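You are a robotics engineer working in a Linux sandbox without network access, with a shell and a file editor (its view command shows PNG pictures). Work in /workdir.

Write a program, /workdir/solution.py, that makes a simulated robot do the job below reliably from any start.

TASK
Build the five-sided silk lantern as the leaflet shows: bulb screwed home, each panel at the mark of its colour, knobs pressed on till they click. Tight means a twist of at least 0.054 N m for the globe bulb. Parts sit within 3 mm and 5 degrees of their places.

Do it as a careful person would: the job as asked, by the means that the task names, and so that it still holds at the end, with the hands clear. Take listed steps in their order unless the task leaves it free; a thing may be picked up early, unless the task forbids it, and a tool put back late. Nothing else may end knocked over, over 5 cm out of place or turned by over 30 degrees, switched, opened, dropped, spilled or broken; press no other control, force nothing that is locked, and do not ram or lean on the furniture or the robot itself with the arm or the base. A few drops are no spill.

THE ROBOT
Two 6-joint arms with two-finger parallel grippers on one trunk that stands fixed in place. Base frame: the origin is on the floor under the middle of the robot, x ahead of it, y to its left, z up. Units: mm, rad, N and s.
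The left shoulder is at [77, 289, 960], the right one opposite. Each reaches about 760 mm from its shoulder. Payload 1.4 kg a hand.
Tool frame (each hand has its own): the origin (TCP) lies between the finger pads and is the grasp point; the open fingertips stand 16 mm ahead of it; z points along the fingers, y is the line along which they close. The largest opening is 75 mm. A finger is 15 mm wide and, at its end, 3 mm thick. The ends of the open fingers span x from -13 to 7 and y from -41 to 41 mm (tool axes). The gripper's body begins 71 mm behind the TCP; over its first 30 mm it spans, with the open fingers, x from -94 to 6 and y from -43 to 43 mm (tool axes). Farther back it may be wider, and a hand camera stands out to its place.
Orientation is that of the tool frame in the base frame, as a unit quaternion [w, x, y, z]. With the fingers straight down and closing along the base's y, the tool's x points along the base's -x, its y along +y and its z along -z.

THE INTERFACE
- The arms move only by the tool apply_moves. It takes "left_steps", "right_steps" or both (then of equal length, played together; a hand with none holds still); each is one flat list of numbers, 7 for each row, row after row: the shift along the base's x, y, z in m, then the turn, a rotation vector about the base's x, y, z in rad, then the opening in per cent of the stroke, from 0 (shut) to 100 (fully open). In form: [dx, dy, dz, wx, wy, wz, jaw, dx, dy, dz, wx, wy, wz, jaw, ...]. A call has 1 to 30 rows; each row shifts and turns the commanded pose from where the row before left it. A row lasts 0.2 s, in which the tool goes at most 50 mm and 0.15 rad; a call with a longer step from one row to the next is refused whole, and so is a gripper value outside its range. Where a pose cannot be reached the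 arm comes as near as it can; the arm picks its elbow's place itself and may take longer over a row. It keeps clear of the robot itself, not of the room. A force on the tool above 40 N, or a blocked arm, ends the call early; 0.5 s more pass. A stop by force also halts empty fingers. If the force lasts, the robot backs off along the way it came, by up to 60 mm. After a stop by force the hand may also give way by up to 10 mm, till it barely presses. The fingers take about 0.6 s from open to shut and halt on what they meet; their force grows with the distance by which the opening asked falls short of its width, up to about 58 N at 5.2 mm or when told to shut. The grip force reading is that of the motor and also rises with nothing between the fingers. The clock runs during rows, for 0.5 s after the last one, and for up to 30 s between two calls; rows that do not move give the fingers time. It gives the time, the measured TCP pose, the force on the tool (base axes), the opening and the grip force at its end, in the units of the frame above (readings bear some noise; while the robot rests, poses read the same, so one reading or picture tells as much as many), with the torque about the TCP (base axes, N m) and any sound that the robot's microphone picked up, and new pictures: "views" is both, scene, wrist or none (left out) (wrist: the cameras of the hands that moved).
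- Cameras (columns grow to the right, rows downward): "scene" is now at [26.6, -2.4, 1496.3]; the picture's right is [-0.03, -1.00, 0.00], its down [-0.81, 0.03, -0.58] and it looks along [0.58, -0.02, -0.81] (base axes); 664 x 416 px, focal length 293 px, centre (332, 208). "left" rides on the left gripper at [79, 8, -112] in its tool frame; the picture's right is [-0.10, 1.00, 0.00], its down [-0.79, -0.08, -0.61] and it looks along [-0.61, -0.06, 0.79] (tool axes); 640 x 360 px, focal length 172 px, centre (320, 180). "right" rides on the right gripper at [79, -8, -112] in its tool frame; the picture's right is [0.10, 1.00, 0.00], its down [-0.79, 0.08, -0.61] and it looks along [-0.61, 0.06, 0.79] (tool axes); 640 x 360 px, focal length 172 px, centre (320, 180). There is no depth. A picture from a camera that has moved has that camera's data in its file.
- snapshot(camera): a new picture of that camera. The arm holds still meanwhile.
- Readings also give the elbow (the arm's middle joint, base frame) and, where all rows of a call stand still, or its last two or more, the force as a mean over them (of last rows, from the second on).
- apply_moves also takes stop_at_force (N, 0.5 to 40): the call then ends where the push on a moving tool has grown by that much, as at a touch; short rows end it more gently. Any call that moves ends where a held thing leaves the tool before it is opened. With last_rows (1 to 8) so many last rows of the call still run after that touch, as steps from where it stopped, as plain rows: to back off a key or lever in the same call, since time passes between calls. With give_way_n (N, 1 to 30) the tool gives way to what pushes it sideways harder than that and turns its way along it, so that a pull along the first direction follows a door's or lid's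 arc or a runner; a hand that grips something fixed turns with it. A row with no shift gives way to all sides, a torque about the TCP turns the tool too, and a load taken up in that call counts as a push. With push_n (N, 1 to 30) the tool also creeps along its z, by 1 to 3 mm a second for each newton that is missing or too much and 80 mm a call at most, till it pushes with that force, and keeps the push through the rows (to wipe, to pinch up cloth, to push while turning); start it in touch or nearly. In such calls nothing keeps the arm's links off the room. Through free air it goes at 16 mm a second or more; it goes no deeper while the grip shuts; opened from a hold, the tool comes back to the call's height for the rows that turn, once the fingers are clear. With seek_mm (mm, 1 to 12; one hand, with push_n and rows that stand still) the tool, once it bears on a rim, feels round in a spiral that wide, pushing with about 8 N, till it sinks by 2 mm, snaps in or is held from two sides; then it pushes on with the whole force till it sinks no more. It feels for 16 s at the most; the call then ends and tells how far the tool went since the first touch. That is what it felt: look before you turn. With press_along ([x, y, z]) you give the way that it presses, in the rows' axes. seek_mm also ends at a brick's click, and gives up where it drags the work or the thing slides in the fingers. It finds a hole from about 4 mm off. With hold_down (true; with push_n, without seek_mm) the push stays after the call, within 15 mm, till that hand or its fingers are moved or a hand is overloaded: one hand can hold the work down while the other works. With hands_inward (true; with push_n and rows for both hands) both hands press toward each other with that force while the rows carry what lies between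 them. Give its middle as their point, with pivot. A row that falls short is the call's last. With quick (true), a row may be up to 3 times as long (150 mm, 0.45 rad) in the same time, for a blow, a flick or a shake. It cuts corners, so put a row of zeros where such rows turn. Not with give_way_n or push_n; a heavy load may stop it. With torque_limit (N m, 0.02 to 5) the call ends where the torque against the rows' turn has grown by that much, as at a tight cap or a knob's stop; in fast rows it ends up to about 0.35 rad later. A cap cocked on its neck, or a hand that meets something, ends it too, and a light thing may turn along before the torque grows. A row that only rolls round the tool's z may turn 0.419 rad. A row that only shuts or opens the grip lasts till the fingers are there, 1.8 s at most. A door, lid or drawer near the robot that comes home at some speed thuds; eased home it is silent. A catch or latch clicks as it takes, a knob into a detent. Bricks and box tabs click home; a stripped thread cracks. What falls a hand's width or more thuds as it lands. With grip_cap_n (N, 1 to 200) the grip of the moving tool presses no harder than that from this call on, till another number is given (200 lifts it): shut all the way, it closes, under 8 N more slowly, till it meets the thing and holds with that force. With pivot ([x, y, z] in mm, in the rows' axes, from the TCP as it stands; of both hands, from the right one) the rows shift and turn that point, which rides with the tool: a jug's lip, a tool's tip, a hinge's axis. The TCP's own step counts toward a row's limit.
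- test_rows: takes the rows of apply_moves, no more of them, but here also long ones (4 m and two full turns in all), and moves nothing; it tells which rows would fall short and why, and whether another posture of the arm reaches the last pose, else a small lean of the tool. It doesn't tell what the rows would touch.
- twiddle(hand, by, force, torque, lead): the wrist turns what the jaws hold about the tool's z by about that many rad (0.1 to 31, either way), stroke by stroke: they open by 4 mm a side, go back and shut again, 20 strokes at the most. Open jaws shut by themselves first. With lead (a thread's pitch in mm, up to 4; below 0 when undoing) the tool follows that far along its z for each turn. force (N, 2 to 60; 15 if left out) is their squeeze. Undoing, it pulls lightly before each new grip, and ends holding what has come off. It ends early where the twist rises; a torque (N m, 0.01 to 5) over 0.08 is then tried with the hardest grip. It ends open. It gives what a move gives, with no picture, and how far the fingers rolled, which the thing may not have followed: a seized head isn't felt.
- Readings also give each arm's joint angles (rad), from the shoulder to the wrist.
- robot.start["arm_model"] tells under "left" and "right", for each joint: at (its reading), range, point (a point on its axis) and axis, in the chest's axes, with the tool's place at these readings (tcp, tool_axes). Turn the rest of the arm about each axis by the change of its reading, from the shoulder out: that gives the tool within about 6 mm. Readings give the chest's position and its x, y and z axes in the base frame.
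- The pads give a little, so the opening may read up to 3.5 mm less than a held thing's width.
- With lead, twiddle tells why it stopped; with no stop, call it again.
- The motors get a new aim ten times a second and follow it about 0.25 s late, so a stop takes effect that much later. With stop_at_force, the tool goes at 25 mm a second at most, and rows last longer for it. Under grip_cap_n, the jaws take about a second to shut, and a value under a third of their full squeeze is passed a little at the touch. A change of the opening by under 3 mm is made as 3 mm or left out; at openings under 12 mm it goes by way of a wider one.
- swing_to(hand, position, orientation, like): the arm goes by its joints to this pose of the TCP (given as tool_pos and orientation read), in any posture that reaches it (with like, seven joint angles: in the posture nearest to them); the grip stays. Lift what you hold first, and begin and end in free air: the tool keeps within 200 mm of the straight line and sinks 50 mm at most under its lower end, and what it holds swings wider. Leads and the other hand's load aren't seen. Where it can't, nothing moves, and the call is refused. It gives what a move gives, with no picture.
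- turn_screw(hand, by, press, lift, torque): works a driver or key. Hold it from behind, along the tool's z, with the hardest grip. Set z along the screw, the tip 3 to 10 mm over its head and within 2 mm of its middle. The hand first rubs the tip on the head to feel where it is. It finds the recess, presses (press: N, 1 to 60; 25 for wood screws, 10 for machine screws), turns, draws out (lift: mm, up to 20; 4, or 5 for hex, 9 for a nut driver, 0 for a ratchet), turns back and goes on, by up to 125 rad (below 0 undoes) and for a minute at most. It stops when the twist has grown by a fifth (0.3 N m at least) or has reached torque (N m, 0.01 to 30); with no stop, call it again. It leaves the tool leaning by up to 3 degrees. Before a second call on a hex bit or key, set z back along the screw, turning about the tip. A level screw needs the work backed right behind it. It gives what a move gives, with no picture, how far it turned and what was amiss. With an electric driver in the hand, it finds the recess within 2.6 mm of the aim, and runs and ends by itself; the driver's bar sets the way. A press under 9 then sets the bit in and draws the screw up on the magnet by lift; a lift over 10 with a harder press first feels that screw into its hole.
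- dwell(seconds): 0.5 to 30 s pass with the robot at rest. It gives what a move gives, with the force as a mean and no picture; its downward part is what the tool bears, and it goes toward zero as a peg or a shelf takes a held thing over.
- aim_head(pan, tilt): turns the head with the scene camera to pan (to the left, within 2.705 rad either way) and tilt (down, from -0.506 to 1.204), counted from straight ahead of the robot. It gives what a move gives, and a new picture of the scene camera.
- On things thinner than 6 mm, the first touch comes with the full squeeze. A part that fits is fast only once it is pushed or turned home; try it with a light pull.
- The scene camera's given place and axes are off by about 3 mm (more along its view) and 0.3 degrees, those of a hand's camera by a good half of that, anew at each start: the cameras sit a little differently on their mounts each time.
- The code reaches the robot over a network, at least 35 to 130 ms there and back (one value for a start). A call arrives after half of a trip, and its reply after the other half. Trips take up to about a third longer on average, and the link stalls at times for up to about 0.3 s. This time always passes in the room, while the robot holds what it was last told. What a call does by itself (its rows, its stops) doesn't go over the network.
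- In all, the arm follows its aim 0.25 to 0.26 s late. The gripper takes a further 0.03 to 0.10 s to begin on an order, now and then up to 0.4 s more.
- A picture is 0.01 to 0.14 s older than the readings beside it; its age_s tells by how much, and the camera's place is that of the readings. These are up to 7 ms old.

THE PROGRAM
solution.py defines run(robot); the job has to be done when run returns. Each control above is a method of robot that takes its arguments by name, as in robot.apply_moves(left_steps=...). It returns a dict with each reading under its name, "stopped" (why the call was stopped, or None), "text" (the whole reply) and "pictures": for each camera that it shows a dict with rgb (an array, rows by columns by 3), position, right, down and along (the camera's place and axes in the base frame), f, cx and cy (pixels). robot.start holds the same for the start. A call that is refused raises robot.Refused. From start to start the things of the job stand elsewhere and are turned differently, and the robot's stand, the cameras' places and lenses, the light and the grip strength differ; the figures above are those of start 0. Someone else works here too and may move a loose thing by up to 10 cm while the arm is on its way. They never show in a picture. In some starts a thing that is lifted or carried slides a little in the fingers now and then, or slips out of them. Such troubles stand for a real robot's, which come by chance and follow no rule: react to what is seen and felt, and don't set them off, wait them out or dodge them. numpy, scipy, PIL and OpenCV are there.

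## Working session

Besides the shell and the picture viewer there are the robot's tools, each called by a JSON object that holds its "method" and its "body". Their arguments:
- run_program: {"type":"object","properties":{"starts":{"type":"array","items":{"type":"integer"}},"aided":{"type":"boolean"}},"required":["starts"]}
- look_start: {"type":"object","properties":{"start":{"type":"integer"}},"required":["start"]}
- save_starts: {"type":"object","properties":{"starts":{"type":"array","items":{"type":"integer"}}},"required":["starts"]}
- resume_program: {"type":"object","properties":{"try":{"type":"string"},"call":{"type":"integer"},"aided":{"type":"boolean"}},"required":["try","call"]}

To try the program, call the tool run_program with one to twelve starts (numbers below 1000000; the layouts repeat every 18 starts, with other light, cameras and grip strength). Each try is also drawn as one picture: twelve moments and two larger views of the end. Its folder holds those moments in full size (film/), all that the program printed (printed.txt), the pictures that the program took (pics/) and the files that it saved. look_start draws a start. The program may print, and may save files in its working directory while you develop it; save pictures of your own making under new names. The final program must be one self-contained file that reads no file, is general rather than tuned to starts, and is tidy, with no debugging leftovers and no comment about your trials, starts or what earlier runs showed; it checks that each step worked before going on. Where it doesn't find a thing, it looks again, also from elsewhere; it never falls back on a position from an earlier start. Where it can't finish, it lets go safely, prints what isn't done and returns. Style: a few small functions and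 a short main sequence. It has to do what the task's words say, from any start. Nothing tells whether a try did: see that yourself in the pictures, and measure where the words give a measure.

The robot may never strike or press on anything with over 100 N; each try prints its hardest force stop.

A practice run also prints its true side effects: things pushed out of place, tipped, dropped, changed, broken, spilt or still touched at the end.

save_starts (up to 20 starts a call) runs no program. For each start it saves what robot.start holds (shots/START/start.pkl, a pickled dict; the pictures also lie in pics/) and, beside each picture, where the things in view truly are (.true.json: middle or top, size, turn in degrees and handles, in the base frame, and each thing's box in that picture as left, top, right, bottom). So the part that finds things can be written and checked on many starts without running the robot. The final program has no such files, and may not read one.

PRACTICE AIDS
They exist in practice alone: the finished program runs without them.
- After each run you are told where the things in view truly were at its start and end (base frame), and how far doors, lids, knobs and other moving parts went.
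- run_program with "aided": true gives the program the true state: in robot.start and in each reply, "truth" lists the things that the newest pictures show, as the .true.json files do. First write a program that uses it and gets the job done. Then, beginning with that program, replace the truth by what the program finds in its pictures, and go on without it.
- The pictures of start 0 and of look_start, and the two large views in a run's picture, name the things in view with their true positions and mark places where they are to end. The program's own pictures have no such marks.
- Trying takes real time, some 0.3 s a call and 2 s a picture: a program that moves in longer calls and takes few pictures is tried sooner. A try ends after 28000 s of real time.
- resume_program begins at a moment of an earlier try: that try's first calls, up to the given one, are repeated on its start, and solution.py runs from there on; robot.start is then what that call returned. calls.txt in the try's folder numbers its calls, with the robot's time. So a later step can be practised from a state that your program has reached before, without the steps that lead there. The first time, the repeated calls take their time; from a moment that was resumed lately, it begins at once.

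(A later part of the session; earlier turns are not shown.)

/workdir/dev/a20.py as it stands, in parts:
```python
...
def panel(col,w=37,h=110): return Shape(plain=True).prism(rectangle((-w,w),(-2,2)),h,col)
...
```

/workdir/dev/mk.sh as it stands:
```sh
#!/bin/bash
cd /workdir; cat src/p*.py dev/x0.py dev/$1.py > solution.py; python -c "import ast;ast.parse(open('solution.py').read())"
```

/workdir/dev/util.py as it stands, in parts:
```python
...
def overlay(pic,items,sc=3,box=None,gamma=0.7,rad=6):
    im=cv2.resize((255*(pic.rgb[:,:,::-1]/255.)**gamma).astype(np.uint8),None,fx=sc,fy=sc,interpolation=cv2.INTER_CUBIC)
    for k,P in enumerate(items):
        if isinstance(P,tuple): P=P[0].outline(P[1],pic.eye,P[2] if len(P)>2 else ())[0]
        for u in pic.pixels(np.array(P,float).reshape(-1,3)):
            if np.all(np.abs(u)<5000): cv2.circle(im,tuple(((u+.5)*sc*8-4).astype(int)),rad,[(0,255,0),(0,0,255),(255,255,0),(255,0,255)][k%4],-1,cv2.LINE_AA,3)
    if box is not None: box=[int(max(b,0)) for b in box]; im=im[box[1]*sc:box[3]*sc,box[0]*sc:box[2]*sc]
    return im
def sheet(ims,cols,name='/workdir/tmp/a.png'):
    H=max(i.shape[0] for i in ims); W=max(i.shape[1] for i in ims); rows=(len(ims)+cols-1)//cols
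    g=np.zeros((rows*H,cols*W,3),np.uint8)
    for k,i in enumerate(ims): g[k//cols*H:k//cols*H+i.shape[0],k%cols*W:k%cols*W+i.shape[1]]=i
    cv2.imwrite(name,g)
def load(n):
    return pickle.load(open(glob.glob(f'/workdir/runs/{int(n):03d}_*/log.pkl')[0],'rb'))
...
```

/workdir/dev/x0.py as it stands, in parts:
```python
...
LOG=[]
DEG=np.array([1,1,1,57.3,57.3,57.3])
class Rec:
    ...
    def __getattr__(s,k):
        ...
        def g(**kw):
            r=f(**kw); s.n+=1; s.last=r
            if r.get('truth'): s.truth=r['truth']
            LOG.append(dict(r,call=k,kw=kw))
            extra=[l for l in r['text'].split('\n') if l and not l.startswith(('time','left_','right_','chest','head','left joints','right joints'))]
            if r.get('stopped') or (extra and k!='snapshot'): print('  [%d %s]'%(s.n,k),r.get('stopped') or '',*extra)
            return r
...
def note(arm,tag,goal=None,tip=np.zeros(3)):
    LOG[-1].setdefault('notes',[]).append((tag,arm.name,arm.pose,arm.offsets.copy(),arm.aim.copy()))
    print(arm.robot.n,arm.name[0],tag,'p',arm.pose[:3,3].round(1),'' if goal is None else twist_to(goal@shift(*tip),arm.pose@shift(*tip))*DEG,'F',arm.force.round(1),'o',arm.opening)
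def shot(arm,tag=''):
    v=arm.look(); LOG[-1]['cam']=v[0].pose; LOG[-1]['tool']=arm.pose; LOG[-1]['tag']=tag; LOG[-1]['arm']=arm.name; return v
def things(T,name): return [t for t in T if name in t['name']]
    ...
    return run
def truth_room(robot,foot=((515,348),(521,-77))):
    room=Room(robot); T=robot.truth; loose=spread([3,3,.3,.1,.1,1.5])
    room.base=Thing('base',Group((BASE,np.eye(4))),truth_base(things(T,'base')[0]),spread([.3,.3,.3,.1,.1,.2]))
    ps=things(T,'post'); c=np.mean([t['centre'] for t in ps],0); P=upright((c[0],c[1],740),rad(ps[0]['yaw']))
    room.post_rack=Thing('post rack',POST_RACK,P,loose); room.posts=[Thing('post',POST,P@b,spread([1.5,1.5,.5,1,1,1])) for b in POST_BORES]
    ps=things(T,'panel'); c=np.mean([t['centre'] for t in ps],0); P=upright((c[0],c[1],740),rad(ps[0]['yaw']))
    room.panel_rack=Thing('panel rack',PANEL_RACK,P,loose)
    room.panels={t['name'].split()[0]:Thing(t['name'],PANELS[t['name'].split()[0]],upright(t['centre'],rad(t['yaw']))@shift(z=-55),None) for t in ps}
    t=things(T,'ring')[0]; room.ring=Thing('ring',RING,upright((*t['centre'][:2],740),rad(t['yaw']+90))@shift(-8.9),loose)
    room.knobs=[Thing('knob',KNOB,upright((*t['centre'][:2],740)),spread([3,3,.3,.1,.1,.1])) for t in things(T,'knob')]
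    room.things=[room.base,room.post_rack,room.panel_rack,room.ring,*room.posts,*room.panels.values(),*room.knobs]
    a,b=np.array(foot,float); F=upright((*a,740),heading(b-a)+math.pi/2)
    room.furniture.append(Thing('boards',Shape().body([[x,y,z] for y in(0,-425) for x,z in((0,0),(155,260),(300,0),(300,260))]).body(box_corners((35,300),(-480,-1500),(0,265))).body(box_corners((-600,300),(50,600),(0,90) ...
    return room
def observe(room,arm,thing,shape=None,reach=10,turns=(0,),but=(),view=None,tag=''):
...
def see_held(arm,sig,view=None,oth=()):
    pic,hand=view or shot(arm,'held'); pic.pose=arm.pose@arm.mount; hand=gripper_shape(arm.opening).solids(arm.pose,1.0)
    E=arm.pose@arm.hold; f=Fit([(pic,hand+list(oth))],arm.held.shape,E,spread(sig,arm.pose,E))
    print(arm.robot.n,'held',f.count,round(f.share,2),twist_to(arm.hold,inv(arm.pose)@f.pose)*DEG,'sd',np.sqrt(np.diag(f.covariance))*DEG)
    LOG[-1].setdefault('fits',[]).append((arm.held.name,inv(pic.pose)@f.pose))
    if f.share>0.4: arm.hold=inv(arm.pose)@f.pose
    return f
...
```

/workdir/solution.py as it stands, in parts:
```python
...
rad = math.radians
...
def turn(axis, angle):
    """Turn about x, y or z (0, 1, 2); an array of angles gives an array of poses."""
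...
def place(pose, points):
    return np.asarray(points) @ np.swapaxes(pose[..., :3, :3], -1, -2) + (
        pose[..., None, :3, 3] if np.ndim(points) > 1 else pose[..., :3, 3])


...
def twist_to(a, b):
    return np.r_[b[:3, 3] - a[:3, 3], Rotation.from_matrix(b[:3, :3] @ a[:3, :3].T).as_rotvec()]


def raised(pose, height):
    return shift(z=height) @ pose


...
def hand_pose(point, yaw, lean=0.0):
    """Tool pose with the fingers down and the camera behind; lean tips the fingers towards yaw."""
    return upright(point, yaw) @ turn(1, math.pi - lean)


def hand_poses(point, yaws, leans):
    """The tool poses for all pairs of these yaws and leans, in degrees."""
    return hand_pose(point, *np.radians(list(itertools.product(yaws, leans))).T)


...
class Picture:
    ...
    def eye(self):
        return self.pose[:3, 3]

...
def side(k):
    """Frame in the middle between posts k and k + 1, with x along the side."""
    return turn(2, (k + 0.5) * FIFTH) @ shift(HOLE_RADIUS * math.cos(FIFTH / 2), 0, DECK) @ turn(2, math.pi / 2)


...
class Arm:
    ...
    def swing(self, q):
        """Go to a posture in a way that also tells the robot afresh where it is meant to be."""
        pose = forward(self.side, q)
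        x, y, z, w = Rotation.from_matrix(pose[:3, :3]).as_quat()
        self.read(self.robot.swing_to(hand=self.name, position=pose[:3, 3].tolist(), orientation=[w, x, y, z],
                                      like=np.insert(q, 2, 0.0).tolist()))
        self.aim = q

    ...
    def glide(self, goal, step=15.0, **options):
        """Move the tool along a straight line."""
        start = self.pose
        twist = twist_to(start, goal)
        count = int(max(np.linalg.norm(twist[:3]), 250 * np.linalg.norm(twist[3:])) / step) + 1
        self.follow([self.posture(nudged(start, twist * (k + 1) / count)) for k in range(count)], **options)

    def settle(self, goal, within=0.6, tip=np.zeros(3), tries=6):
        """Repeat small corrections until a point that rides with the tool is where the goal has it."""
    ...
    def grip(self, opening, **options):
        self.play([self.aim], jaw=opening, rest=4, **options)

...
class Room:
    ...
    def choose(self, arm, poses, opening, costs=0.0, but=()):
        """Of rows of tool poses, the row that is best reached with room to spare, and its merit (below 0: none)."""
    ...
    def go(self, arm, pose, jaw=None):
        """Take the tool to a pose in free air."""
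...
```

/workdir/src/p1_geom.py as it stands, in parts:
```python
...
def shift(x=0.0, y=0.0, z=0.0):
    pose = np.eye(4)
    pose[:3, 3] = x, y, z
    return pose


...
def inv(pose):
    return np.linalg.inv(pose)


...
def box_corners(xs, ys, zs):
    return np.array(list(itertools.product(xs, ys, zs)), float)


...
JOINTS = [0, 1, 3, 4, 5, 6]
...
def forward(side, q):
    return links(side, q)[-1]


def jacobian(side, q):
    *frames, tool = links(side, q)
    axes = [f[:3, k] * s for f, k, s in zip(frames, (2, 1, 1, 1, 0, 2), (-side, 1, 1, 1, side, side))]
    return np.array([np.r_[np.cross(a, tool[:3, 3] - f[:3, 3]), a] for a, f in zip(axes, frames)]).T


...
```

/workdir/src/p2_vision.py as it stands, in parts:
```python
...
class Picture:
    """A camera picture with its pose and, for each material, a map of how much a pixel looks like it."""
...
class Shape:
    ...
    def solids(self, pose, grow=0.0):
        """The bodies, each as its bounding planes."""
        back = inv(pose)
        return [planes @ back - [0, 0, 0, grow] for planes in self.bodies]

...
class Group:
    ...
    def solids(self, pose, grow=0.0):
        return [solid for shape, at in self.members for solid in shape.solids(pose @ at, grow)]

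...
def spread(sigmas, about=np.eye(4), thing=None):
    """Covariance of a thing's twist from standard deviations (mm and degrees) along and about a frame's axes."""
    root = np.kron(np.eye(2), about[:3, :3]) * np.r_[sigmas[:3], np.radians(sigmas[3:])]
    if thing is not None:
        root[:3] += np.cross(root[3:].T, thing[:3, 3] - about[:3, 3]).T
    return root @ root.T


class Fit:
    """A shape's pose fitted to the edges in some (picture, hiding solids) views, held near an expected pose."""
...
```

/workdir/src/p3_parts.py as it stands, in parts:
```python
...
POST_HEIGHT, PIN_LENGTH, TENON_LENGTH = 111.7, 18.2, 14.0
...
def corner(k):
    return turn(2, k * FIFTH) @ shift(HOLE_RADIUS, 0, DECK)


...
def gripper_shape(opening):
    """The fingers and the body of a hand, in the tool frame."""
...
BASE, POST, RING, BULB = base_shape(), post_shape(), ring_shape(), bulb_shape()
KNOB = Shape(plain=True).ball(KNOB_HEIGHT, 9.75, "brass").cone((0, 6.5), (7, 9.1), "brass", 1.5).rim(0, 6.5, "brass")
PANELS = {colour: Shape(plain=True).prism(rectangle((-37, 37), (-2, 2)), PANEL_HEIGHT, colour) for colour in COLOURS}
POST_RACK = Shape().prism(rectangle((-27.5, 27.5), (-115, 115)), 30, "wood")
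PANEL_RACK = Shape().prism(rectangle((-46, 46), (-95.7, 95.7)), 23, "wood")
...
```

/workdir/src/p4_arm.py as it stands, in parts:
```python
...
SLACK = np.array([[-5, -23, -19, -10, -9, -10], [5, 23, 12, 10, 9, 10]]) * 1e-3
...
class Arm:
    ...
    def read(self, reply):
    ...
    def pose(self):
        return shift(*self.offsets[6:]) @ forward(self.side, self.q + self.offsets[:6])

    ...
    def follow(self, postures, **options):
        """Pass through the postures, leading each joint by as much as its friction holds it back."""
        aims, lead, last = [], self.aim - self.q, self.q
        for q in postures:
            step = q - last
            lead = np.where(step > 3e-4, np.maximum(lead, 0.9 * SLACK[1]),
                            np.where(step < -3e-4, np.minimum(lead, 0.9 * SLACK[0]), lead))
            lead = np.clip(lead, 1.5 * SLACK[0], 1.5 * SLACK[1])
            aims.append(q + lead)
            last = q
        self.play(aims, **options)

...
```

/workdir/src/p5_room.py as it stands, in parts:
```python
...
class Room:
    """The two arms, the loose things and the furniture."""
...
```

View /workdir/tmp/a.png

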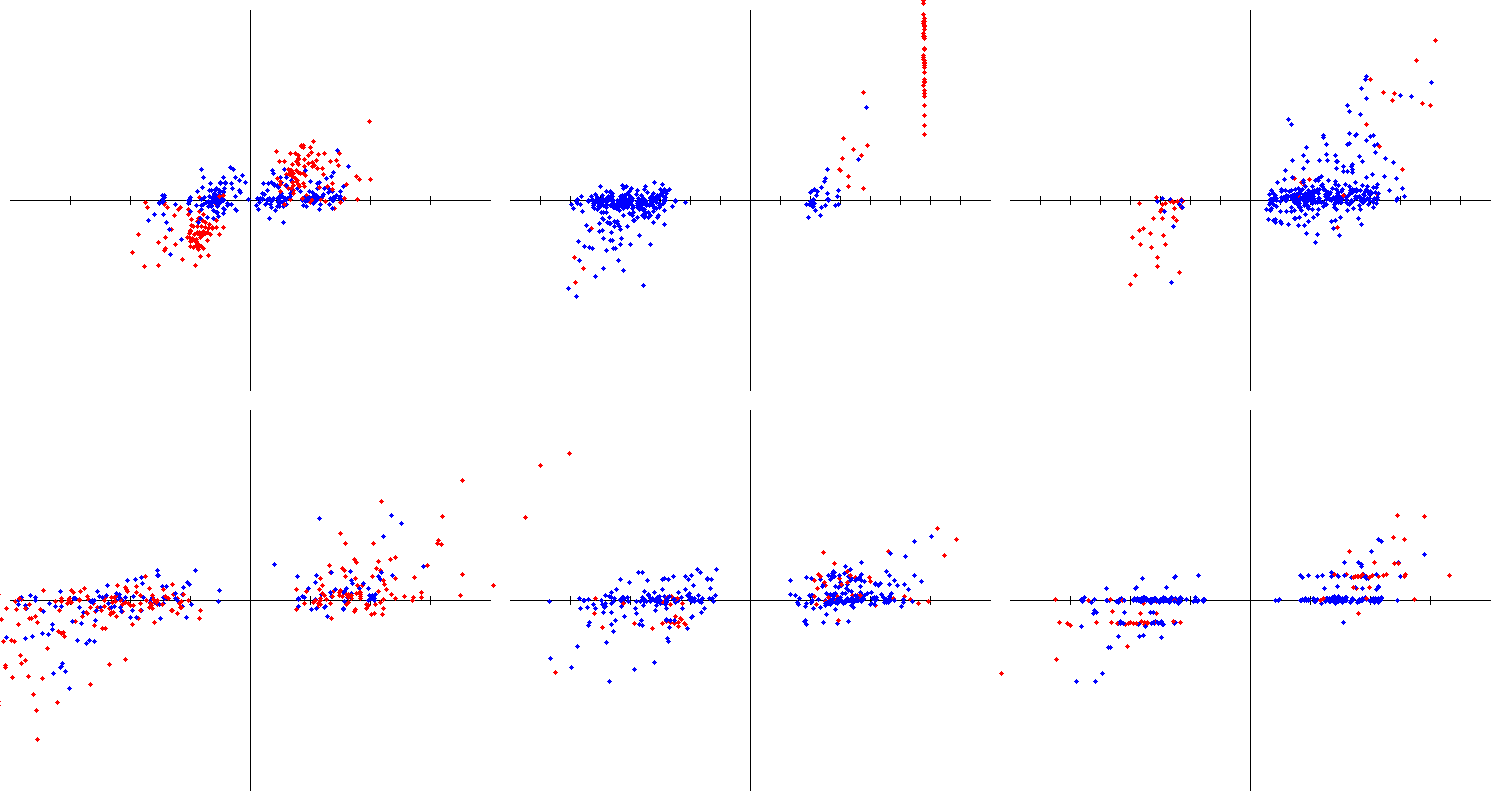

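```bash
cd /workdir
python - <<'EOF'
s=open('dev/x0.py').read()
s=s.replace("box_corners((35,300),(-480,-1500),(0,265))","box_corners((15,300),(-480,-1500),(0,270))")
s=s.replace("def truth_room(robot,foot=((515,348),(521,-77))):\n    room=Room(robot); T=robot.truth;","def truth_room(robot,foot=((515,348),(521,-77)),T=None):\n    room=Room(robot); T=T or robot.truth;")
s+='''
def see_posts(room,arm,ks,view):
    pic,hand=view; pic.pose=arm.pose@arm.mount; hand=gripper_shape(arm.opening).solids(arm.pose,1.0); out=[]
    for k in ks:
        E=room.base.pose@corner(k); oth=hand+(arm.held.shape.solids(arm.pose@arm.hold,1.) if arm.held else [])+[s for sh,at in room.base.shape.members if np.abs(at-corner(k)).max()>1e-6 and sh is not BASE for s in sh.solids(room.base.pose@at,1)]
        f=Fit([(pic,oth)],POST,E,spread([.3,.3,.3,1.2,1.2,.1]),reaches=(4,3,2,1.5,1.2)); top=f.pose@shift(z=POST_HEIGHT); out.append(top)
        LOG[-1].setdefault('fits',[]).append(('post',inv(pic.pose)@f.pose))
        print('   post',k,f.count,round(f.share,2),'top off (own axes)',(inv(E@shift(z=POST_HEIGHT))@top)[:3,3],'sd',np.sqrt(np.diag(f.covariance))[3:5]*111)
    return out
'''
open('dev/x0.py','w').write(s)
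s=open('src/p4_arm.py').read()
s=s.replace("np.maximum(lead, 0.9 * SLACK[1])","np.maximum(lead, share * SLACK[1])").replace("np.minimum(lead, 0.9 * SLACK[0])","np.minimum(lead, share * SLACK[0])")
s=s.replace("            step = q - last\n","            step = q - last\n            share = np.interp(np.abs(step), (0.003, 0.015), (0.5, 0.9))\n")
s=s.replace("1.5 * SLACK[0], 1.5 * SLACK[1]","2 * SLACK[0], 2 * SLACK[1]")
open('src/p4_arm.py','w').write(s)
import json
T=json.load(open('shots/1/pics/000_scene.true.json'))['things']
open('dev/t1.txt','w').write('T1='+repr([{k:t[k] for k in('name','centre','yaw','tilt')} for t in T])+'\n')
import pickle,sys
EOF
cat > dev/a25.py <<'EOF'
from util import *
Lg=load(11); print([n for r in Lg for n in r.get('notes',[]) if n[0]=='open'][2][3].round(4).tolist()); print(Lg[122]['call'],Lg[122]['pictures'].keys(),Lg[121].keys())
for a in 'left','right':
    r=Lg[0]; q=np.array(r[a+'_joint angles'])[JOINTS]; s=1 if a=='left' else -1; q+=np.linalg.pinv(jacobian(s,q)[:3])@(r[a+'_tool_pos']-forward(s,q)[:3,3]); print((inv(forward(s,q))@Picture(r['pictures'][a]).pose).round(4).tolist())
EOF
cd dev; python a25.py
```

```text
[-0.0227, -0.0202, 0.0118, -0.0519, -0.0077, -0.0779, -11.8096, 5.1068, -1.3462]
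snapshot dict_keys(['right']) dict_keys(['stopped', 'text', 'time', 'left_tool_pos', 'left_orientation', 'left_wrist_force', 'left_wrist_torque', 'left_opening', 'left_grip_force', 'left_joint angles', 'left_elbow', 'right_tool_pos', 'right_orientation', 'right_wrist_force', 'right_wrist_torque', 'right_opening', 'right_grip_force', 'right_joint angles', 'right_elbow', "right joints allow a turn about the tool's z of", 'chest position', 'chest axes', 'head pan, tilt', 'truth', 'pictures', 'call', 'kw'])
[[-0.0967, -0.7876, -0.6086, 80.0679], [0.9953, -0.0766, -0.0589, 8.1549], [-0.0002, -0.6114, 0.7913, -112.3842], [0.0, 0.0, 0.0, 1.0]]
[[0.0987, -0.7869, -0.6092, 78.9604], [0.9951, 0.0777, 0.0609, -7.1727], [-0.0006, -0.6122, 0.7907, -111.9855], [0.0, 0.0, 0.0, 1.0]]
```

```bash
cd /workdir; cat >> dev/x0.py <<'EOF'
import io,base64,zlib
def _named():
    out={k:v for k,v in globals().items() if isinstance(v,Shape)}
    for k,v in list(globals().items()):
        if isinstance(v,dict) and k.isupper(): out.update({(k,c):s for c,s in v.items() if isinstance(s,Shape)})
    return out
def checkpoint(room,tag):
    names={id(v):k for k,v in _named().items()}; names[id(room.robot)]='robot'
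    class P(pickle.Pickler):
        def persistent_id(s,o):
            if isinstance(o,type) and o.__name__ in globals() and globals()[o.__name__] is o and o.__module__==Room.__module__: return ('class',o.__name__)
            if isinstance(o,dict) and 'pictures' in o: return 'reply'
            return names.get(id(o))
    buf=io.BytesIO(); P(buf).dump(room); LOG[-1].setdefault('ck',{})[tag]=(room.robot.n,base64.b85encode(zlib.compress(buf.getvalue()))); print('CHECKPOINT',tag,room.robot.n)
def restore(robot):
    named=_named(); named.update(robot=robot,reply=robot.start)
    class U(pickle.Unpickler):
        def persistent_load(s,k): return globals()[k[1]] if k[0]=='class' else named[k]
    robot.n=STATE[0]
    return U(io.BytesIO(zlib.decompress(base64.b85decode(STATE[1])))).load()
EOF
cat > dev/mk.sh <<'EOF'
#!/bin/bash
# mk.sh eN [run tag]
cd /workdir; cat src/p*.py dev/x0.py dev/$1.py > solution.py
if [ -n "$2" ]; then python - "$2" "$3" >> solution.py <<'PY'
import sys,pickle,glob
for r in pickle.load(open(glob.glob(f'/workdir/runs/{int(sys.argv[1]):03d}_*/log.pkl')[0],'rb')):
    if sys.argv[2] in r.get('ck',{}): s=r['ck'][sys.argv[2]]
print('STATE=',repr(s)); print('resume at call',s[0],file=sys.stderr)
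PY
fi
python -c "import ast;ast.parse(open('solution.py').read())"
EOF
cat dev/t1.txt > dev/e9.py; cat >> dev/e9.py <<'EOF'
def fetch_panel(room,R,colour,k):
    base=room.base; panel=room.panels[colour]; seat=base.pose@side(k); leans=(-20,-10,0,10,20,30,40)
    G=hand_poses((0,0,100),(0,180),leans); rows=[];cands=[]
    for g in G:
        for flip in (0,math.pi):
            s=seat@turn(2,flip); rows.append(np.array([panel.pose,raised(panel.pose,50),raised(s,140),raised(s,60),s])@g); cands.append((g,flip))
    i,m=room.choose(R,np.array(rows),22,np.repeat(np.tile(np.abs(np.array(leans)-10)/60,2),2),but=[panel]); g,flip=cands[i]; print('panel',colour,i//14*180,leans[i//2%7],flip,m)
    room.go(R,raised(panel.pose@g,55)@shift(y=45*np.sign(place(inv(panel.pose@g),base.pose[:3,3])[1])),jaw=22)
    rack=room.panel_rack; v=shot(R,'rack'); old=rack.pose; observe(room,R,rack,view=v,turns=(-2,0,2))
    for p in room.panels.values(): p.pose=rack.pose@inv(old)@p.pose
    panel.doubt=spread([4,.5,.3,3,.3,1],panel.pose); observe(room,R,panel,view=v,reach=4)
    R.glide(raised(panel.pose@g,32),8); panel.doubt=spread([.5,.5,.3,2,.3,1],panel.pose); observe(room,R,panel,reach=3)
    R.settle(raised(panel.pose@g,30),1); R.glide(panel.pose@g,5); note(R,'at',panel.pose@g)
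    R.hold=inv(R.pose)@panel.pose; e=twist_to(R.hold,inv(g)); R.hold=inv(g)@np.eye(4); R.hold[[0,2],3]-=e[[0,2]]; R.held=panel; R.grip(0); note(R,'gripped',panel.pose@g)
    R.glide(raised(R.pose,50),8); see_held(R,(1,2,1,1,1,1))
    return flip
@guard
def run(robot):
    robot.start['pictures']={c:robot.snapshot(camera=c)['pictures'][c] for c in('left','right')}; robot.n=123
    room=truth_room(robot,T=T1); L,R=room.arms; base=room.base; R.jaw=32
    R.offsets=np.array([-0.0227, -0.0202, 0.0118, -0.0519, -0.0077, -0.0779, -11.8096, 5.1068, -1.3462]); R.doubt/=30
    for n,k in enumerate((2,3,1)): room.things.remove(room.posts[n]); base.shape.members.append((POST,corner(k)))
    R.swing(R.q); L.swing(L.q); v=shot(R); observe(room,R,base,view=v); see_posts(room,R,(1,2,3),v)
    k=2; flip=fetch_panel(room,R,'yellow',k); seat=base.pose@side(k)@turn(2,flip)
    room.go(R,raised(seat,150)@inv(R.hold)); v=shot(R); observe(room,R,base,view=v); see_held(R,(1,1,1,.5,1,.5),v); see_posts(room,R,(k,k+1),v)
    seat=base.pose@side(k)@turn(2,flip); R.glide(raised(seat,118)@inv(R.hold),6)
    v=shot(R); observe(room,R,base,view=v,reach=3); see_held(R,(1,1,1,.5,1,.5),v); see_posts(room,R,(k,k+1),v)
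    R.grip(0); room.k,room.flip=k,flip; checkpoint(room,'hover')
    seat=base.pose@side(k)@turn(2,flip)
    for yaw,lean,d in ((-30,40,60),(-80,30,70)):
        P=hand_pose(place(seat,np.array([0,0,112.]))+[0,0,0],rad(yaw),rad(lean))@shift(z=-d-60)
        try: room.go(L,P,jaw=75); v=shot(L,'watch'); observe(room,L,base,view=v,reach=24,turns=(-6,-3,0,3,6))
        except Setback as e: print(e)
EOF
dev/mk.sh e9
```

```text
(no output)
```

{"method": "resume_program", "body": {"try": "011_start1", "call": 121, "aided": true}}

```text
start 1: the program ran to its end; ended at 202 s after 25 calls; force stops 0; side effects: ln panel2 is still touched; picture: runs/013_start1/film.png
truly, at the start (base frame, mm): lantern base middle [378.0, -112.0, 770.0], turned 84.0 degrees; grooved post middle [456.0, -280.0, 816.0], turned 172.0 degrees; blue silk panel middle [306.0, -347.0, 801.0], turned 12.0 degrees; grooved post middle [449.0, -324.0, 816.0], turned 172.0 degrees; red silk panel middle [322.0, -422.0, 801.0], turned 12.0 degrees; grooved post middle [442.0, -369.0, 816.0], turned 172.0 degrees; yellow silk panel middle [299.0, -316.0, 801.0], turned 12.0 degrees; grooved post middle [436.0, -413.0, 816.0], turned 172.0 degrees; green silk panel middle [314.0, -387.0, 801.0], turned 12.0 degrees; grooved post middle [429.0, -458.0, 816.0], turned 172.0 degrees; purple silk panel middle [329.0, -453.0, 801.0], turned 12.0 degrees; five-sided crown ring middle [386.0, 137.0, 745.0], turned -102.0 degrees; globe bulb middle [391.0, 316.0, 756.0], turned 115.0 degrees; brass ball knob middle [189.0, -122.0, 750.0], turned -76.0 degrees; brass ball knob middle [241.0, 152.0, 750.0], turned -52.0 degrees; brass ball knob middle [236.0, 61.0, 750.0], turned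 -118.0 degrees
truly, at the end (base frame, mm): lantern base middle [378.0, -112.0, 770.0], turned 84.0 degrees; grooved post middle [442.0, -161.0, 832.0], turned -41.0 degrees; blue silk panel middle [306.0, -347.0, 801.0], turned 11.0 degrees; grooved post middle [451.0, -77.0, 832.0], turned 28.0 degrees; red silk panel middle [321.0, -423.0, 801.0], turned 11.0 degrees; grooved post middle [359.0, -179.0, 832.0], turned -113.0 degrees; yellow silk panel middle [451.0, -132.0, 948.0], turned 83.0 degrees; grooved post middle [438.0, -415.0, 816.0], turned 171.0 degrees; green silk panel middle [314.0, -387.0, 801.0], turned 11.0 degrees; grooved post middle [431.0, -459.0, 816.0], turned 171.0 degrees; purple silk panel middle [327.0, -453.0, 801.0], turned 11.0 degrees; five-sided crown ring middle [386.0, 137.0, 745.0], turned -102.0 degrees; globe bulb middle [391.0, 316.0, 756.0], turned 115.0 degrees; brass ball knob middle [189.0, -122.0, 750.0], turned -76.0 degrees; brass ball knob middle [241.0, 152.0, 750.0], turned -52.0 degrees; brass ball knob middle [236.0, 61.0, 750.0], turned -118.0 degrees
126 see base 0.71 427 0.81 [ 0.91 -1.57 -0.95  0.17  0.01 -0.21]
   post 1 102 0.96 top off (own axes) [-0.   -0.16  0.01] sd [0.64 0.68]
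   post 2 86 0.81 top off (own axes) [ 0.21 -0.5   0.03] sd [0.67 0.31]
   post 3 82 0.76 top off (own axes) [1.14 1.22 0.02] sd [1.54 0.38]
panel yellow 0 30 0 0.22926369493964618
128 see panel rack 0.16 42 0.46 [11.38  1.4   4.62  0.02 -1.01 -0.3 ]
128 see yellow silk panel 0.55 66 0.76 [ 4.56  1.29 -0.82  2.27  0.54 -2.57]
130 see yellow silk panel 0.32 47 0.42 [-0.86  0.08 -1.25  0.73  0.21  2.  ]
134 r at p [ 301.9 -318.   843.4] [-2.36  0.74 -2.48 -0.01  0.78 -0.03] F [-0.4 -0.2  0.8] o 21.6
135 r gripped p [ 303.1 -318.4  843.3] [-1.17  0.31 -2.61 -0.04  0.53  0.13] F [-0.2 -0.1  1.4] o 3.0
137 held 33 0.36 [-0.21  0.35  0.58 -0.61 -0.34  0.13] sd [0.69 0.23 0.84 0.2  0.6  0.29]
139 see base 0.36 210 0.88 [ 2.87  0.7   1.94  0.16 -0.56  0.42]
139 held 67 0.71 [ 1.56 -0.09  0.19 -0.64  0.34 -0.39] sd [0.13 0.97 0.8  0.63 0.11 0.19]
   post 2 32 1.0 top off (own axes) [ 1.36 -1.39 -0.02] sd [1.04 0.29]
   post 3 58 0.83 top off (own axes) [ 0.29  1.66 -0.02] sd [2.06 0.42]
141 see base 0.41 257 0.92 [ 0.31  0.    1.13  0.25 -0.06  0.04]
141 held 67 0.71 [-0.43 -0.04  0.43  0.05 -0.32 -0.12] sd [0.11 0.64 0.78 0.54 0.1  0.18]
   post 2 47 0.94 top off (own axes) [-0.14  0.27 -0.  ] sd [0.83 0.26]
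   post 3 46 0.88 top off (own axes) [-0.43  0.36 -0.03] sd [2.22 0.37]
CHECKPOINT hover 142
144 see base 0.29 152 0.3 [ 27.16 -24.53  -1.21  -0.93  -3.42  -4.04]
146 see base 0.27 352 0.73 [ 25.72 -16.49   7.19  -0.79  -5.29  -0.44]
```

```bash
cd /workdir; cat > dev/ov.py <<'EOF'
from util import *
# ov.py run cols scale box|- call...
Lg=load(sys.argv[1]); box=None if sys.argv[4]=='-' else [int(x) for x in sys.argv[4].split(',')]
SH={'base':BASE,'post':POST,'ring':RING,'knob':KNOB,'bulb':BULB,'post rack':POST_RACK,'panel rack':PANEL_RACK}
n0=next((v[0]-i for i,r in enumerate(Lg) for v in r.get('ck',{}).values()),0); n0=Lg[1].get('n',n0+1)-1; ims=[]
for c in sys.argv[5:]:
    r=Lg[int(c.rstrip('n'))-n0]; p=Picture(list(r['pictures'].values())[0]); p.pose=np.eye(4)
    it=[(SH.get(n) or PANELS[n.split()[0]],P) for n,P in r.get('fits',[]) if not c.endswith('n')]
    im=overlay(p,it,int(sys.argv[3]),box); cv2.putText(im,c,(5,15),0,.5,(0,255,255)); ims.append(im)
sheet(ims,int(sys.argv[2]))
EOF
sed -i 's/LOG.append(dict(r,call=k,kw=kw))/LOG.append(dict(r,call=k,kw=kw,n=s.n))/' dev/x0.py
cd dev; python ov.py 13 3 1 - 128 130 137 139 141 146; cp ../tmp/a.png ../tmp/b.png; python ov.py 13 3 5 260,20,400,220 130n 137n 141n 130 137 141
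```

```text
(no output)
```

View /workdir/tmp/b.png

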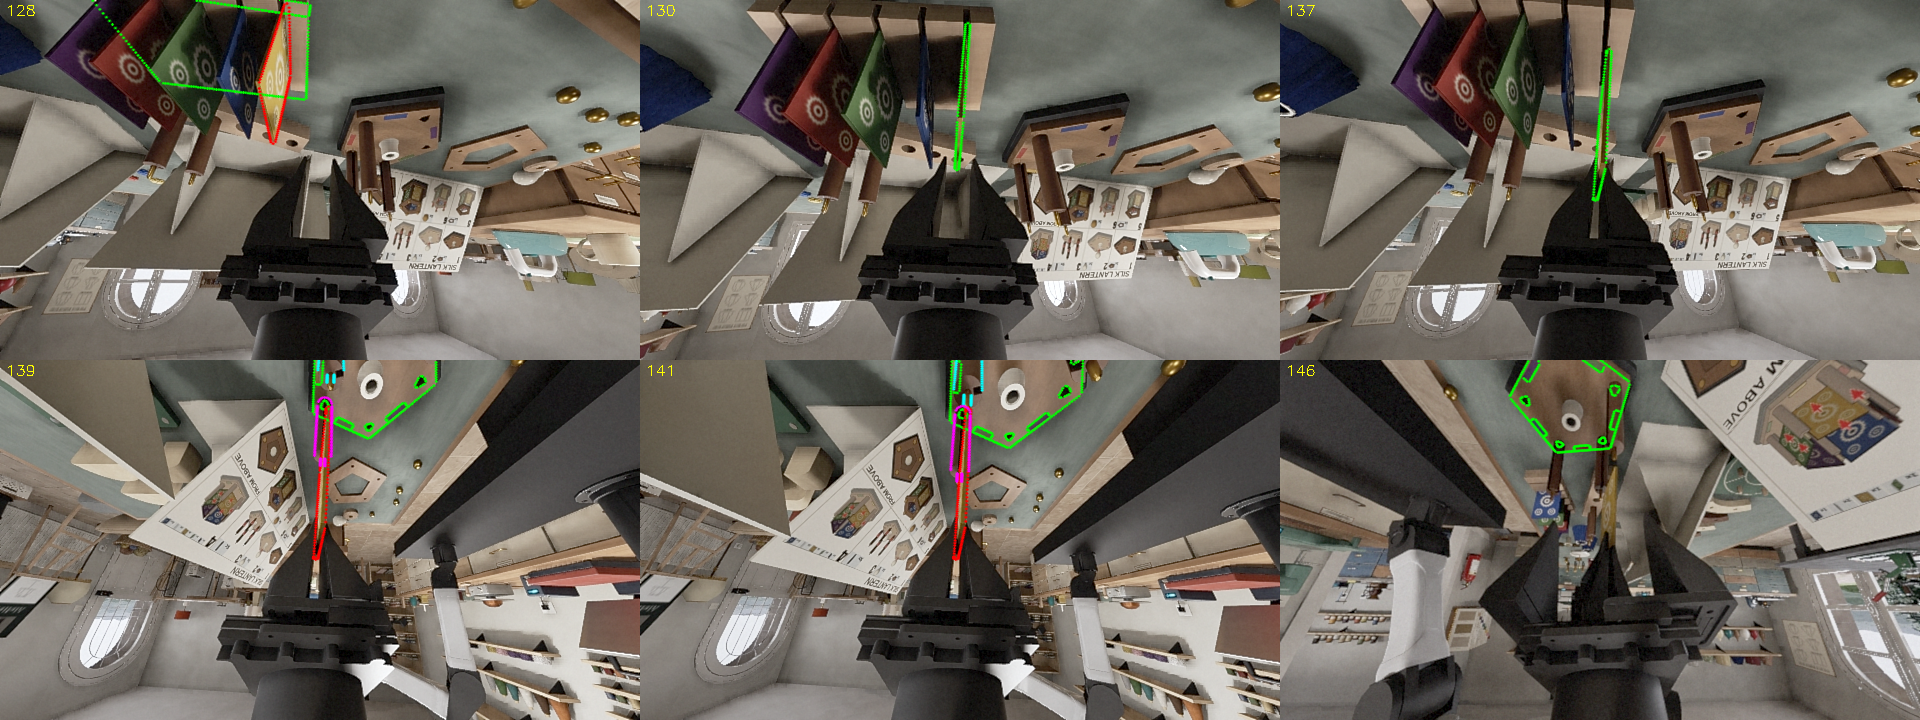

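View /workdir/tmp/a.png

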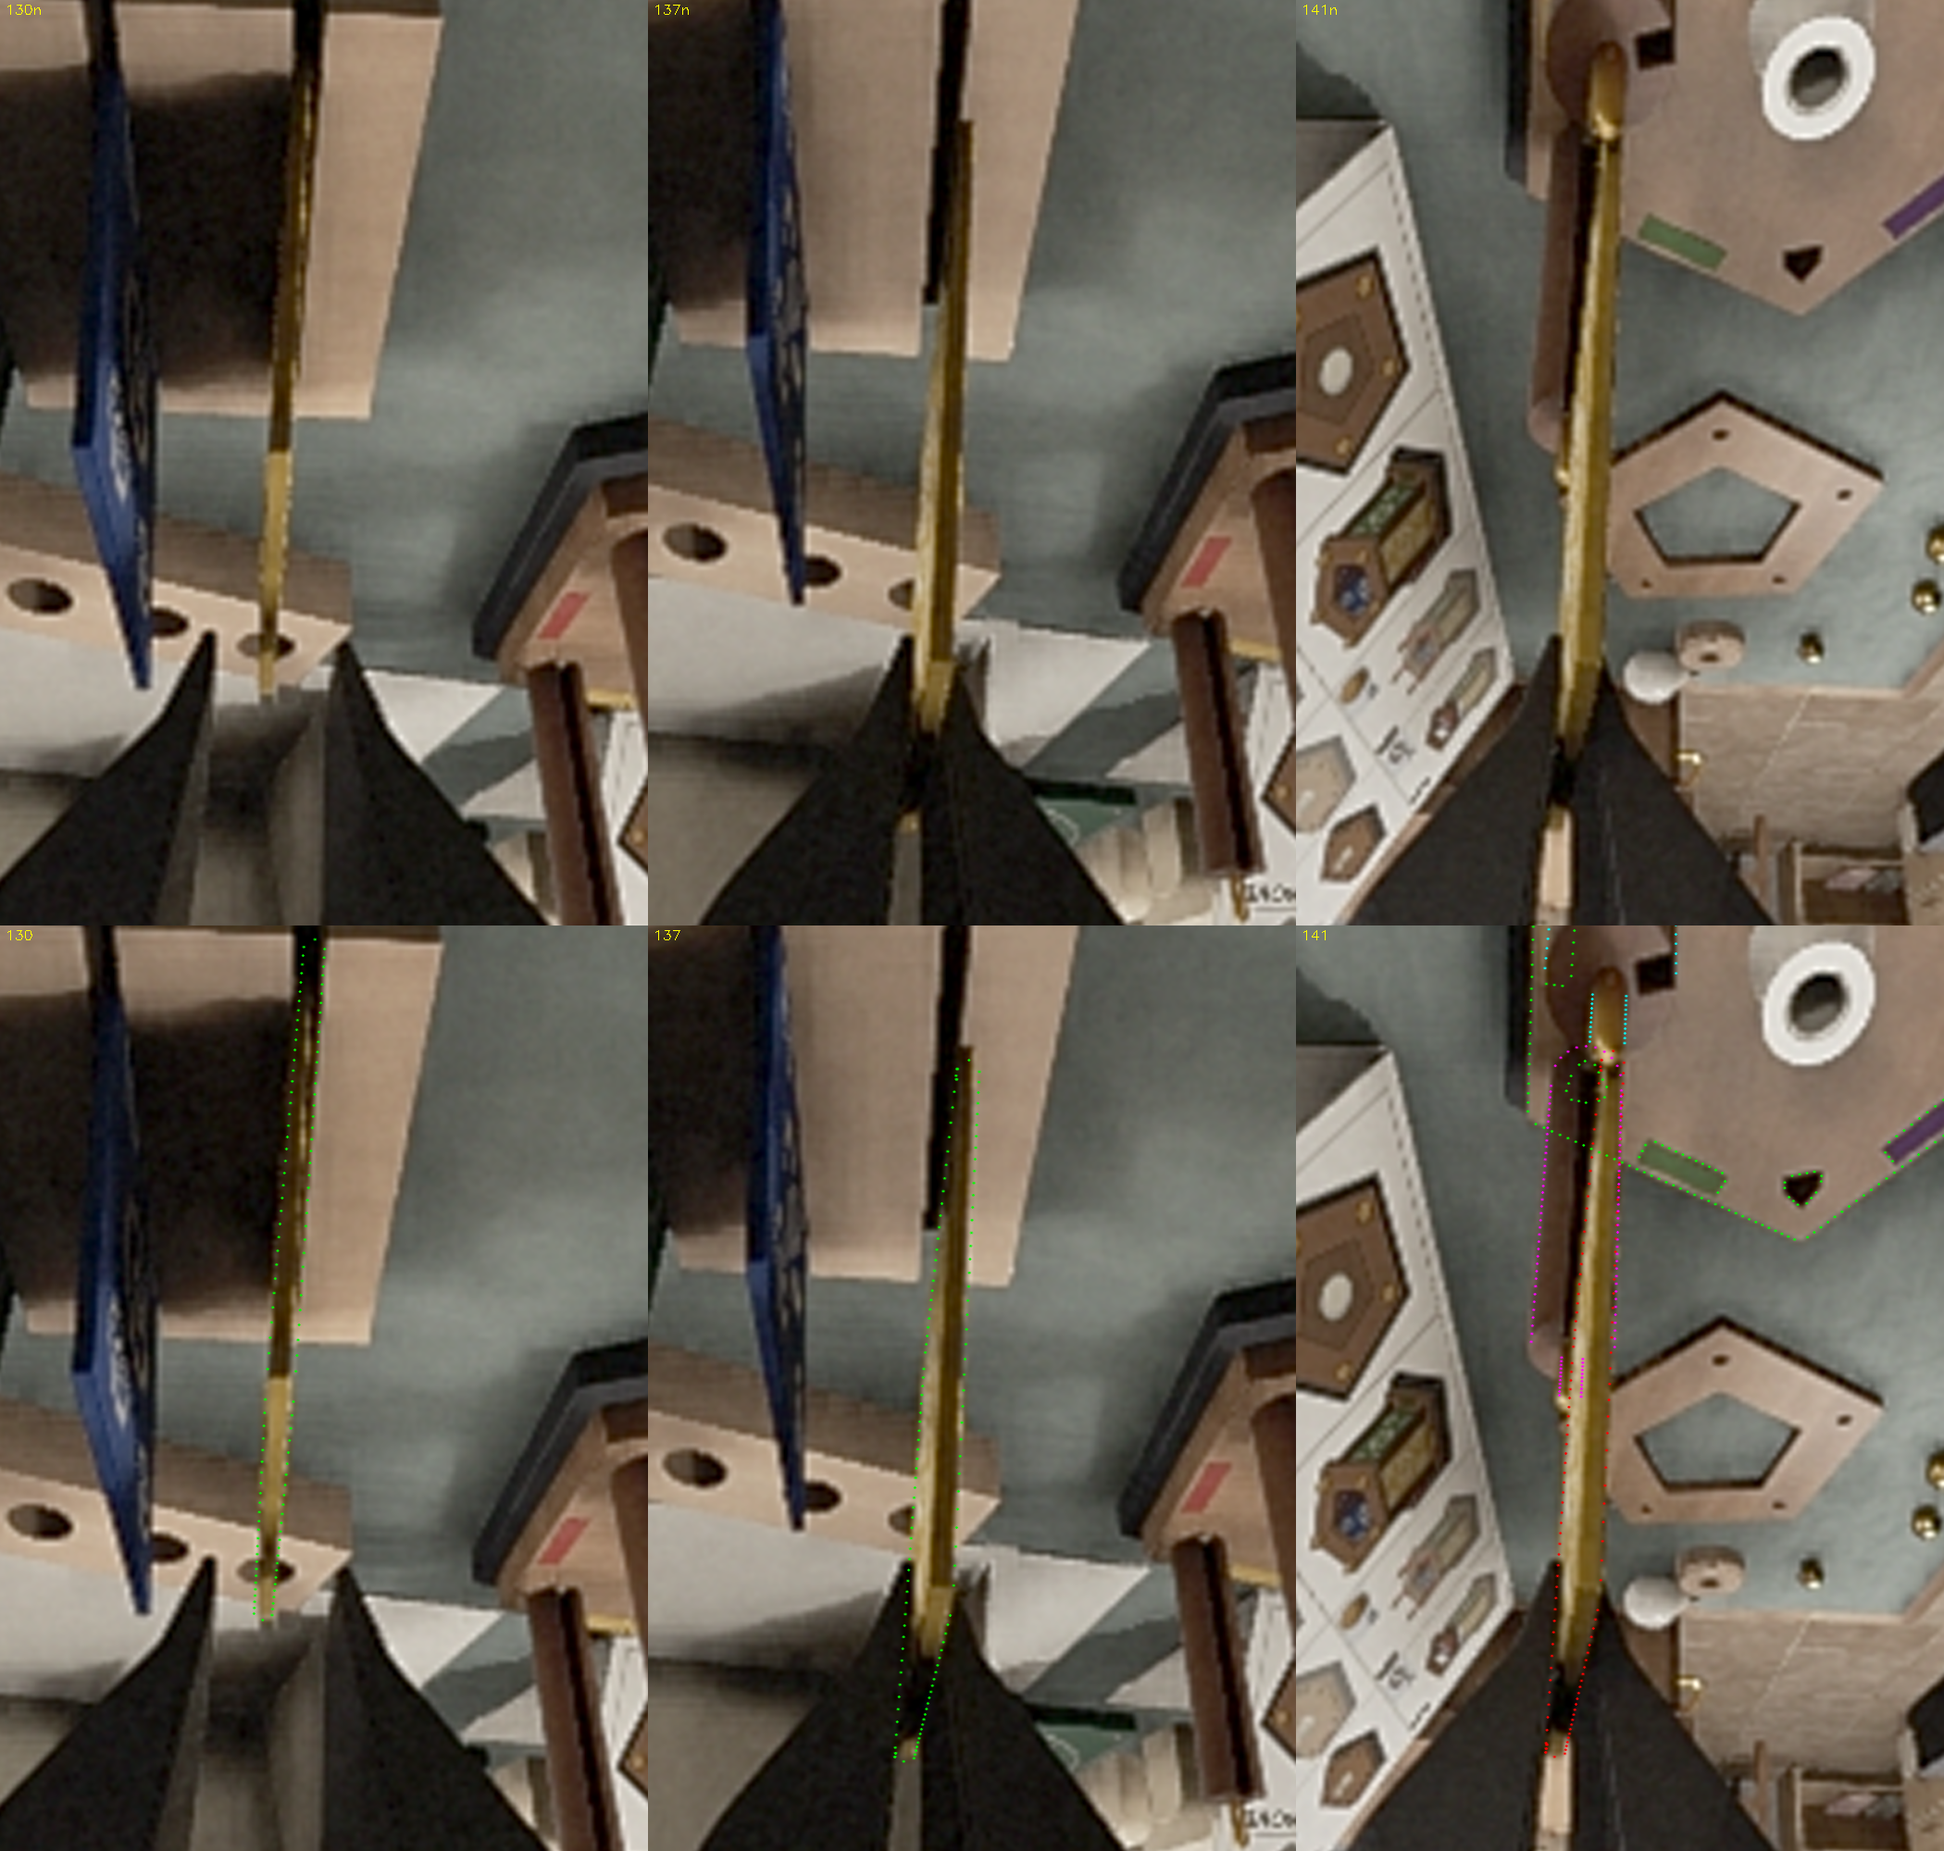

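```bash
cd /workdir; cat > dev/e10.py <<'EOF'
def relp(R,seat,tag):
    t=twist_to(np.eye(4),inv(seat)@R.pose@R.hold)*DEG; print(R.robot.n,tag,t,'F',seat[:3,:3].T@R.force)
@guard
def run(robot):
    room=restore(robot); L,R=room.arms; base=room.base; k=room.k
    S=lambda: base.pose@side(k)@turn(2,room.flip)
    for dx,dy in ((0,0),(0,0),(1,0),(-1,0),(2,0),(-2,0),(0,1),(0,-1),(0,2),(0,-2)):
        seat=S(); goal=lambda h: seat@shift(dx,dy,h)@inv(R.hold)
        R.glide(goal(122),6); R.glide(goal(115),4); R.settle(goal(115),0.5,R.hold[:3,3],4)
        v=shot(R); observe(room,R,base,view=v,reach=3); see_held(R,(.5,.5,.5,.3,.7,.3),v); see_posts(room,R,(k,k+1),v); seat=S(); relp(R,seat,'try %g %g'%(dx,dy))
        P=R.pose
        R.glide(raised(P,-6),3); relp(R,seat,'   down')
        R.glide(raised(P,-12),3); relp(R,seat,'   down')
        R.glide(raised(P,4),5)
EOF
dev/mk.sh e10 13 hover
```

```text
resume at call 142
```

{"method": "resume_program", "body": {"try": "013_start1", "call": 142, "aided": true}}

```text
start 1: the program ran to its end; ended at 304 s after 97 calls; force stops 0; side effects: ln panel2 is still touched; picture: runs/014_start1/film.png
truly, at the start (base frame, mm): lantern base middle [378.0, -112.0, 770.0], turned 84.0 degrees; grooved post middle [456.0, -280.0, 816.0], turned 172.0 degrees; blue silk panel middle [306.0, -347.0, 801.0], turned 12.0 degrees; grooved post middle [449.0, -324.0, 816.0], turned 172.0 degrees; red silk panel middle [322.0, -422.0, 801.0], turned 12.0 degrees; grooved post middle [442.0, -369.0, 816.0], turned 172.0 degrees; yellow silk panel middle [299.0, -316.0, 801.0], turned 12.0 degrees; grooved post middle [436.0, -413.0, 816.0], turned 172.0 degrees; green silk panel middle [314.0, -387.0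, 801.0], turned 12.0 degrees; grooved post middle [429.0, -458.0, 816.0], turned 172.0 degrees; purple silk panel middle [329.0, -453.0, 801.0], turned 12.0 degrees; five-sided crown ring middle [386.0, 137.0, 745.0], turned -102.0 degrees; globe bulb middle [391.0, 316.0, 756.0], turned 115.0 degrees; brass ball knob middle [189.0, -122.0, 750.0], turned -76.0 degrees; brass ball knob middle [241.0, 152.0, 750.0], turned -52.0 degrees; brass ball knob middle [236.0, 61.0, 750.0], turned -118.0 degrees
truly, at the end (base frame, mm): lantern base middle [378.0, -112.0, 770.0], turned 84.0 degrees; grooved post middle [443.0, -161.0, 832.0], turned -42.0 degrees; blue silk panel middle [306.0, -347.0, 801.0], turned 11.0 degrees; grooved post middle [451.0, -77.0, 832.0], turned 30.0 degrees; red silk panel middle [321.0, -423.0, 801.0], turned 11.0 degrees; grooved post middle [359.0, -179.0, 832.0], turned -113.0 degrees; yellow silk panel middle [449.0, -121.0, 941.0], turned 84.0 degrees; grooved post middle [438.0, -415.0, 816.0], turned 171.0 degrees; green silk panel middle [314.0, -387.0, 801.0], turned 11.0 degrees; grooved post middle [431.0, -459.0, 816.0], turned 171.0 degrees; five-sided crown ring middle [386.0, 137.0, 745.0], turned -102.0 degrees; globe bulb middle [391.0, 316.0, 756.0], turned 115.0 degrees; brass ball knob middle [189.0, -122.0, 750.0], turned -76.0 degrees; brass ball knob middle [241.0, 152.0, 750.0], turned -52.0 degrees; brass ball knob middle [236.0, 61.0, 750.0], turned -118.0 degrees; brass ball knob middle [229.0, 208.0, 750.0], turned -18.0 degrees
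47 0.87 top off (own axes) [-0.15  0.41 -0.  ] sd [0.82 0.27]
   post 3 62 0.78 top off (own axes) [-0.02  2.41 -0.04] sd [1.93 0.36]
196 try -2 0 [  0.27   1.3  115.84  -0.52  -0.09   0.07] F [0.78 0.28 0.3 ]
197    down [ -0.33   1.59 110.59  -0.42  -0.04   0.11] F [-0.44 -1.65  0.01]
198    down [  0.38   1.53 103.09  -0.41  -0.05   0.1 ] F [ 0.4  -1.97  0.91]
206 see base 0.44 224 0.78 [ 0.3  -0.26 -0.13  0.28  0.24 -0.05]
206 held 68 0.74 [-0.37  0.01  0.18  0.   -0.21 -0.05] sd [0.13 1.18 0.5  0.64 0.1  0.14]
   post 2 49 0.92 top off (own axes) [-0.14  0.52 -0.  ] sd [0.9  0.27]
   post 3 59 0.76 top off (own axes) [-0.62  2.56 -0.05] sd [2.03 0.42]
206 try 0 1 [  1.42   1.5  116.41  -0.45  -0.04   0.04] F [-0.33  0.37  1.1 ]
207    down [  1.12   1.16 116.34  -0.57  -0.1   -0.03] F [ 1.22 -1.97  4.21]
208    down [  2.84  -0.96 116.49  -1.83  -0.76   0.05] F [ 0.47 -1.32  7.81]
216 see base 0.43 238 0.79 [ 0.26  0.02 -0.36 -0.24 -0.4  -0.38]
216 held 66 0.73 [ 0.07  0.04 -0.   -0.01  0.02 -0.01] sd [0.1  0.53 0.48 0.4  0.1  0.14]
   post 2 49 0.88 top off (own axes) [-0.25 -0.42 -0.  ] sd [0.87 0.27]
   post 3 62 0.78 top off (own axes) [ 0.55  0.97 -0.02] sd [1.96 0.33]
216 try 0 -1 [ -0.69  -1.05 116.11   0.53  -0.13   0.39] F [ 0.5   0.95 -1.5 ]
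217    down [ -1.59  -0.22 108.12   0.85   0.02   0.34] F [ 0.92 -2.02  0.9 ]
218    down [ -0.35   0.57 101.8    0.91   0.03   0.52] F [ 0.59 -2.86 -0.9 ]
226 see base 0.42 240 0.81 [-0.95  1.17 -0.2   0.02  0.13  0.43]
226 held 58 0.63 [ 0.26 -0.01 -0.1   0.05  0.13  0.21] sd [0.15 1.19 0.5  0.65 0.12 0.16]
   post 2 46 0.84 top off (own axes) [ 0.69 -0.72 -0.  ] sd [0.93 0.27]
   post 3 39 0.76 top off (own axes) [-0.93  0.96 -0.01] sd [2.29 0.49]
226 try 0 2 [ -1.57   2.47 116.13   0.08   0.08  -0.62] F [-0.41  1.07  0.3 ]
227    down [ -0.48   0.31 116.41  -0.57  -0.22  -0.6 ] F [ 0.24 -1.27  3.9 ]
228    down [  1.91  -5.25 116.2   -2.09  -0.9   -0.65] F [-0.64 -0.35  9.6 ]
236 see base 0.39 256 0.81 [ 0.69 -0.75 -0.05  0.19  0.17 -0.07]
236 held 60 0.65 [ 0.58 -0.01 -0.23 -0.    0.29  0.01] sd [0.11 0.53 0.48 0.4  0.1  0.16]
   post 2 45 0.88 top off (own axes) [ 0.27 -0.06 -0.  ] sd [0.95 0.28]
   post 3 57 0.71 top off (own axes) [ 0.13  0.81 -0.03] sd [1.95 0.33]
236 try 0 -2 [  1.52  -1.43 115.11  -0.25   0.22   0.08] F [-0.13  0.29 -0.6 ]
237    down [  2.95  -3.42 114.24  -0.65   0.04   0.15] F [-0.1  -2.81  4.21]
238    down [  3.69  -7.67 113.61  -2.26  -0.63   0.03] F [ 0.34 -1.15  5.4 ]
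```

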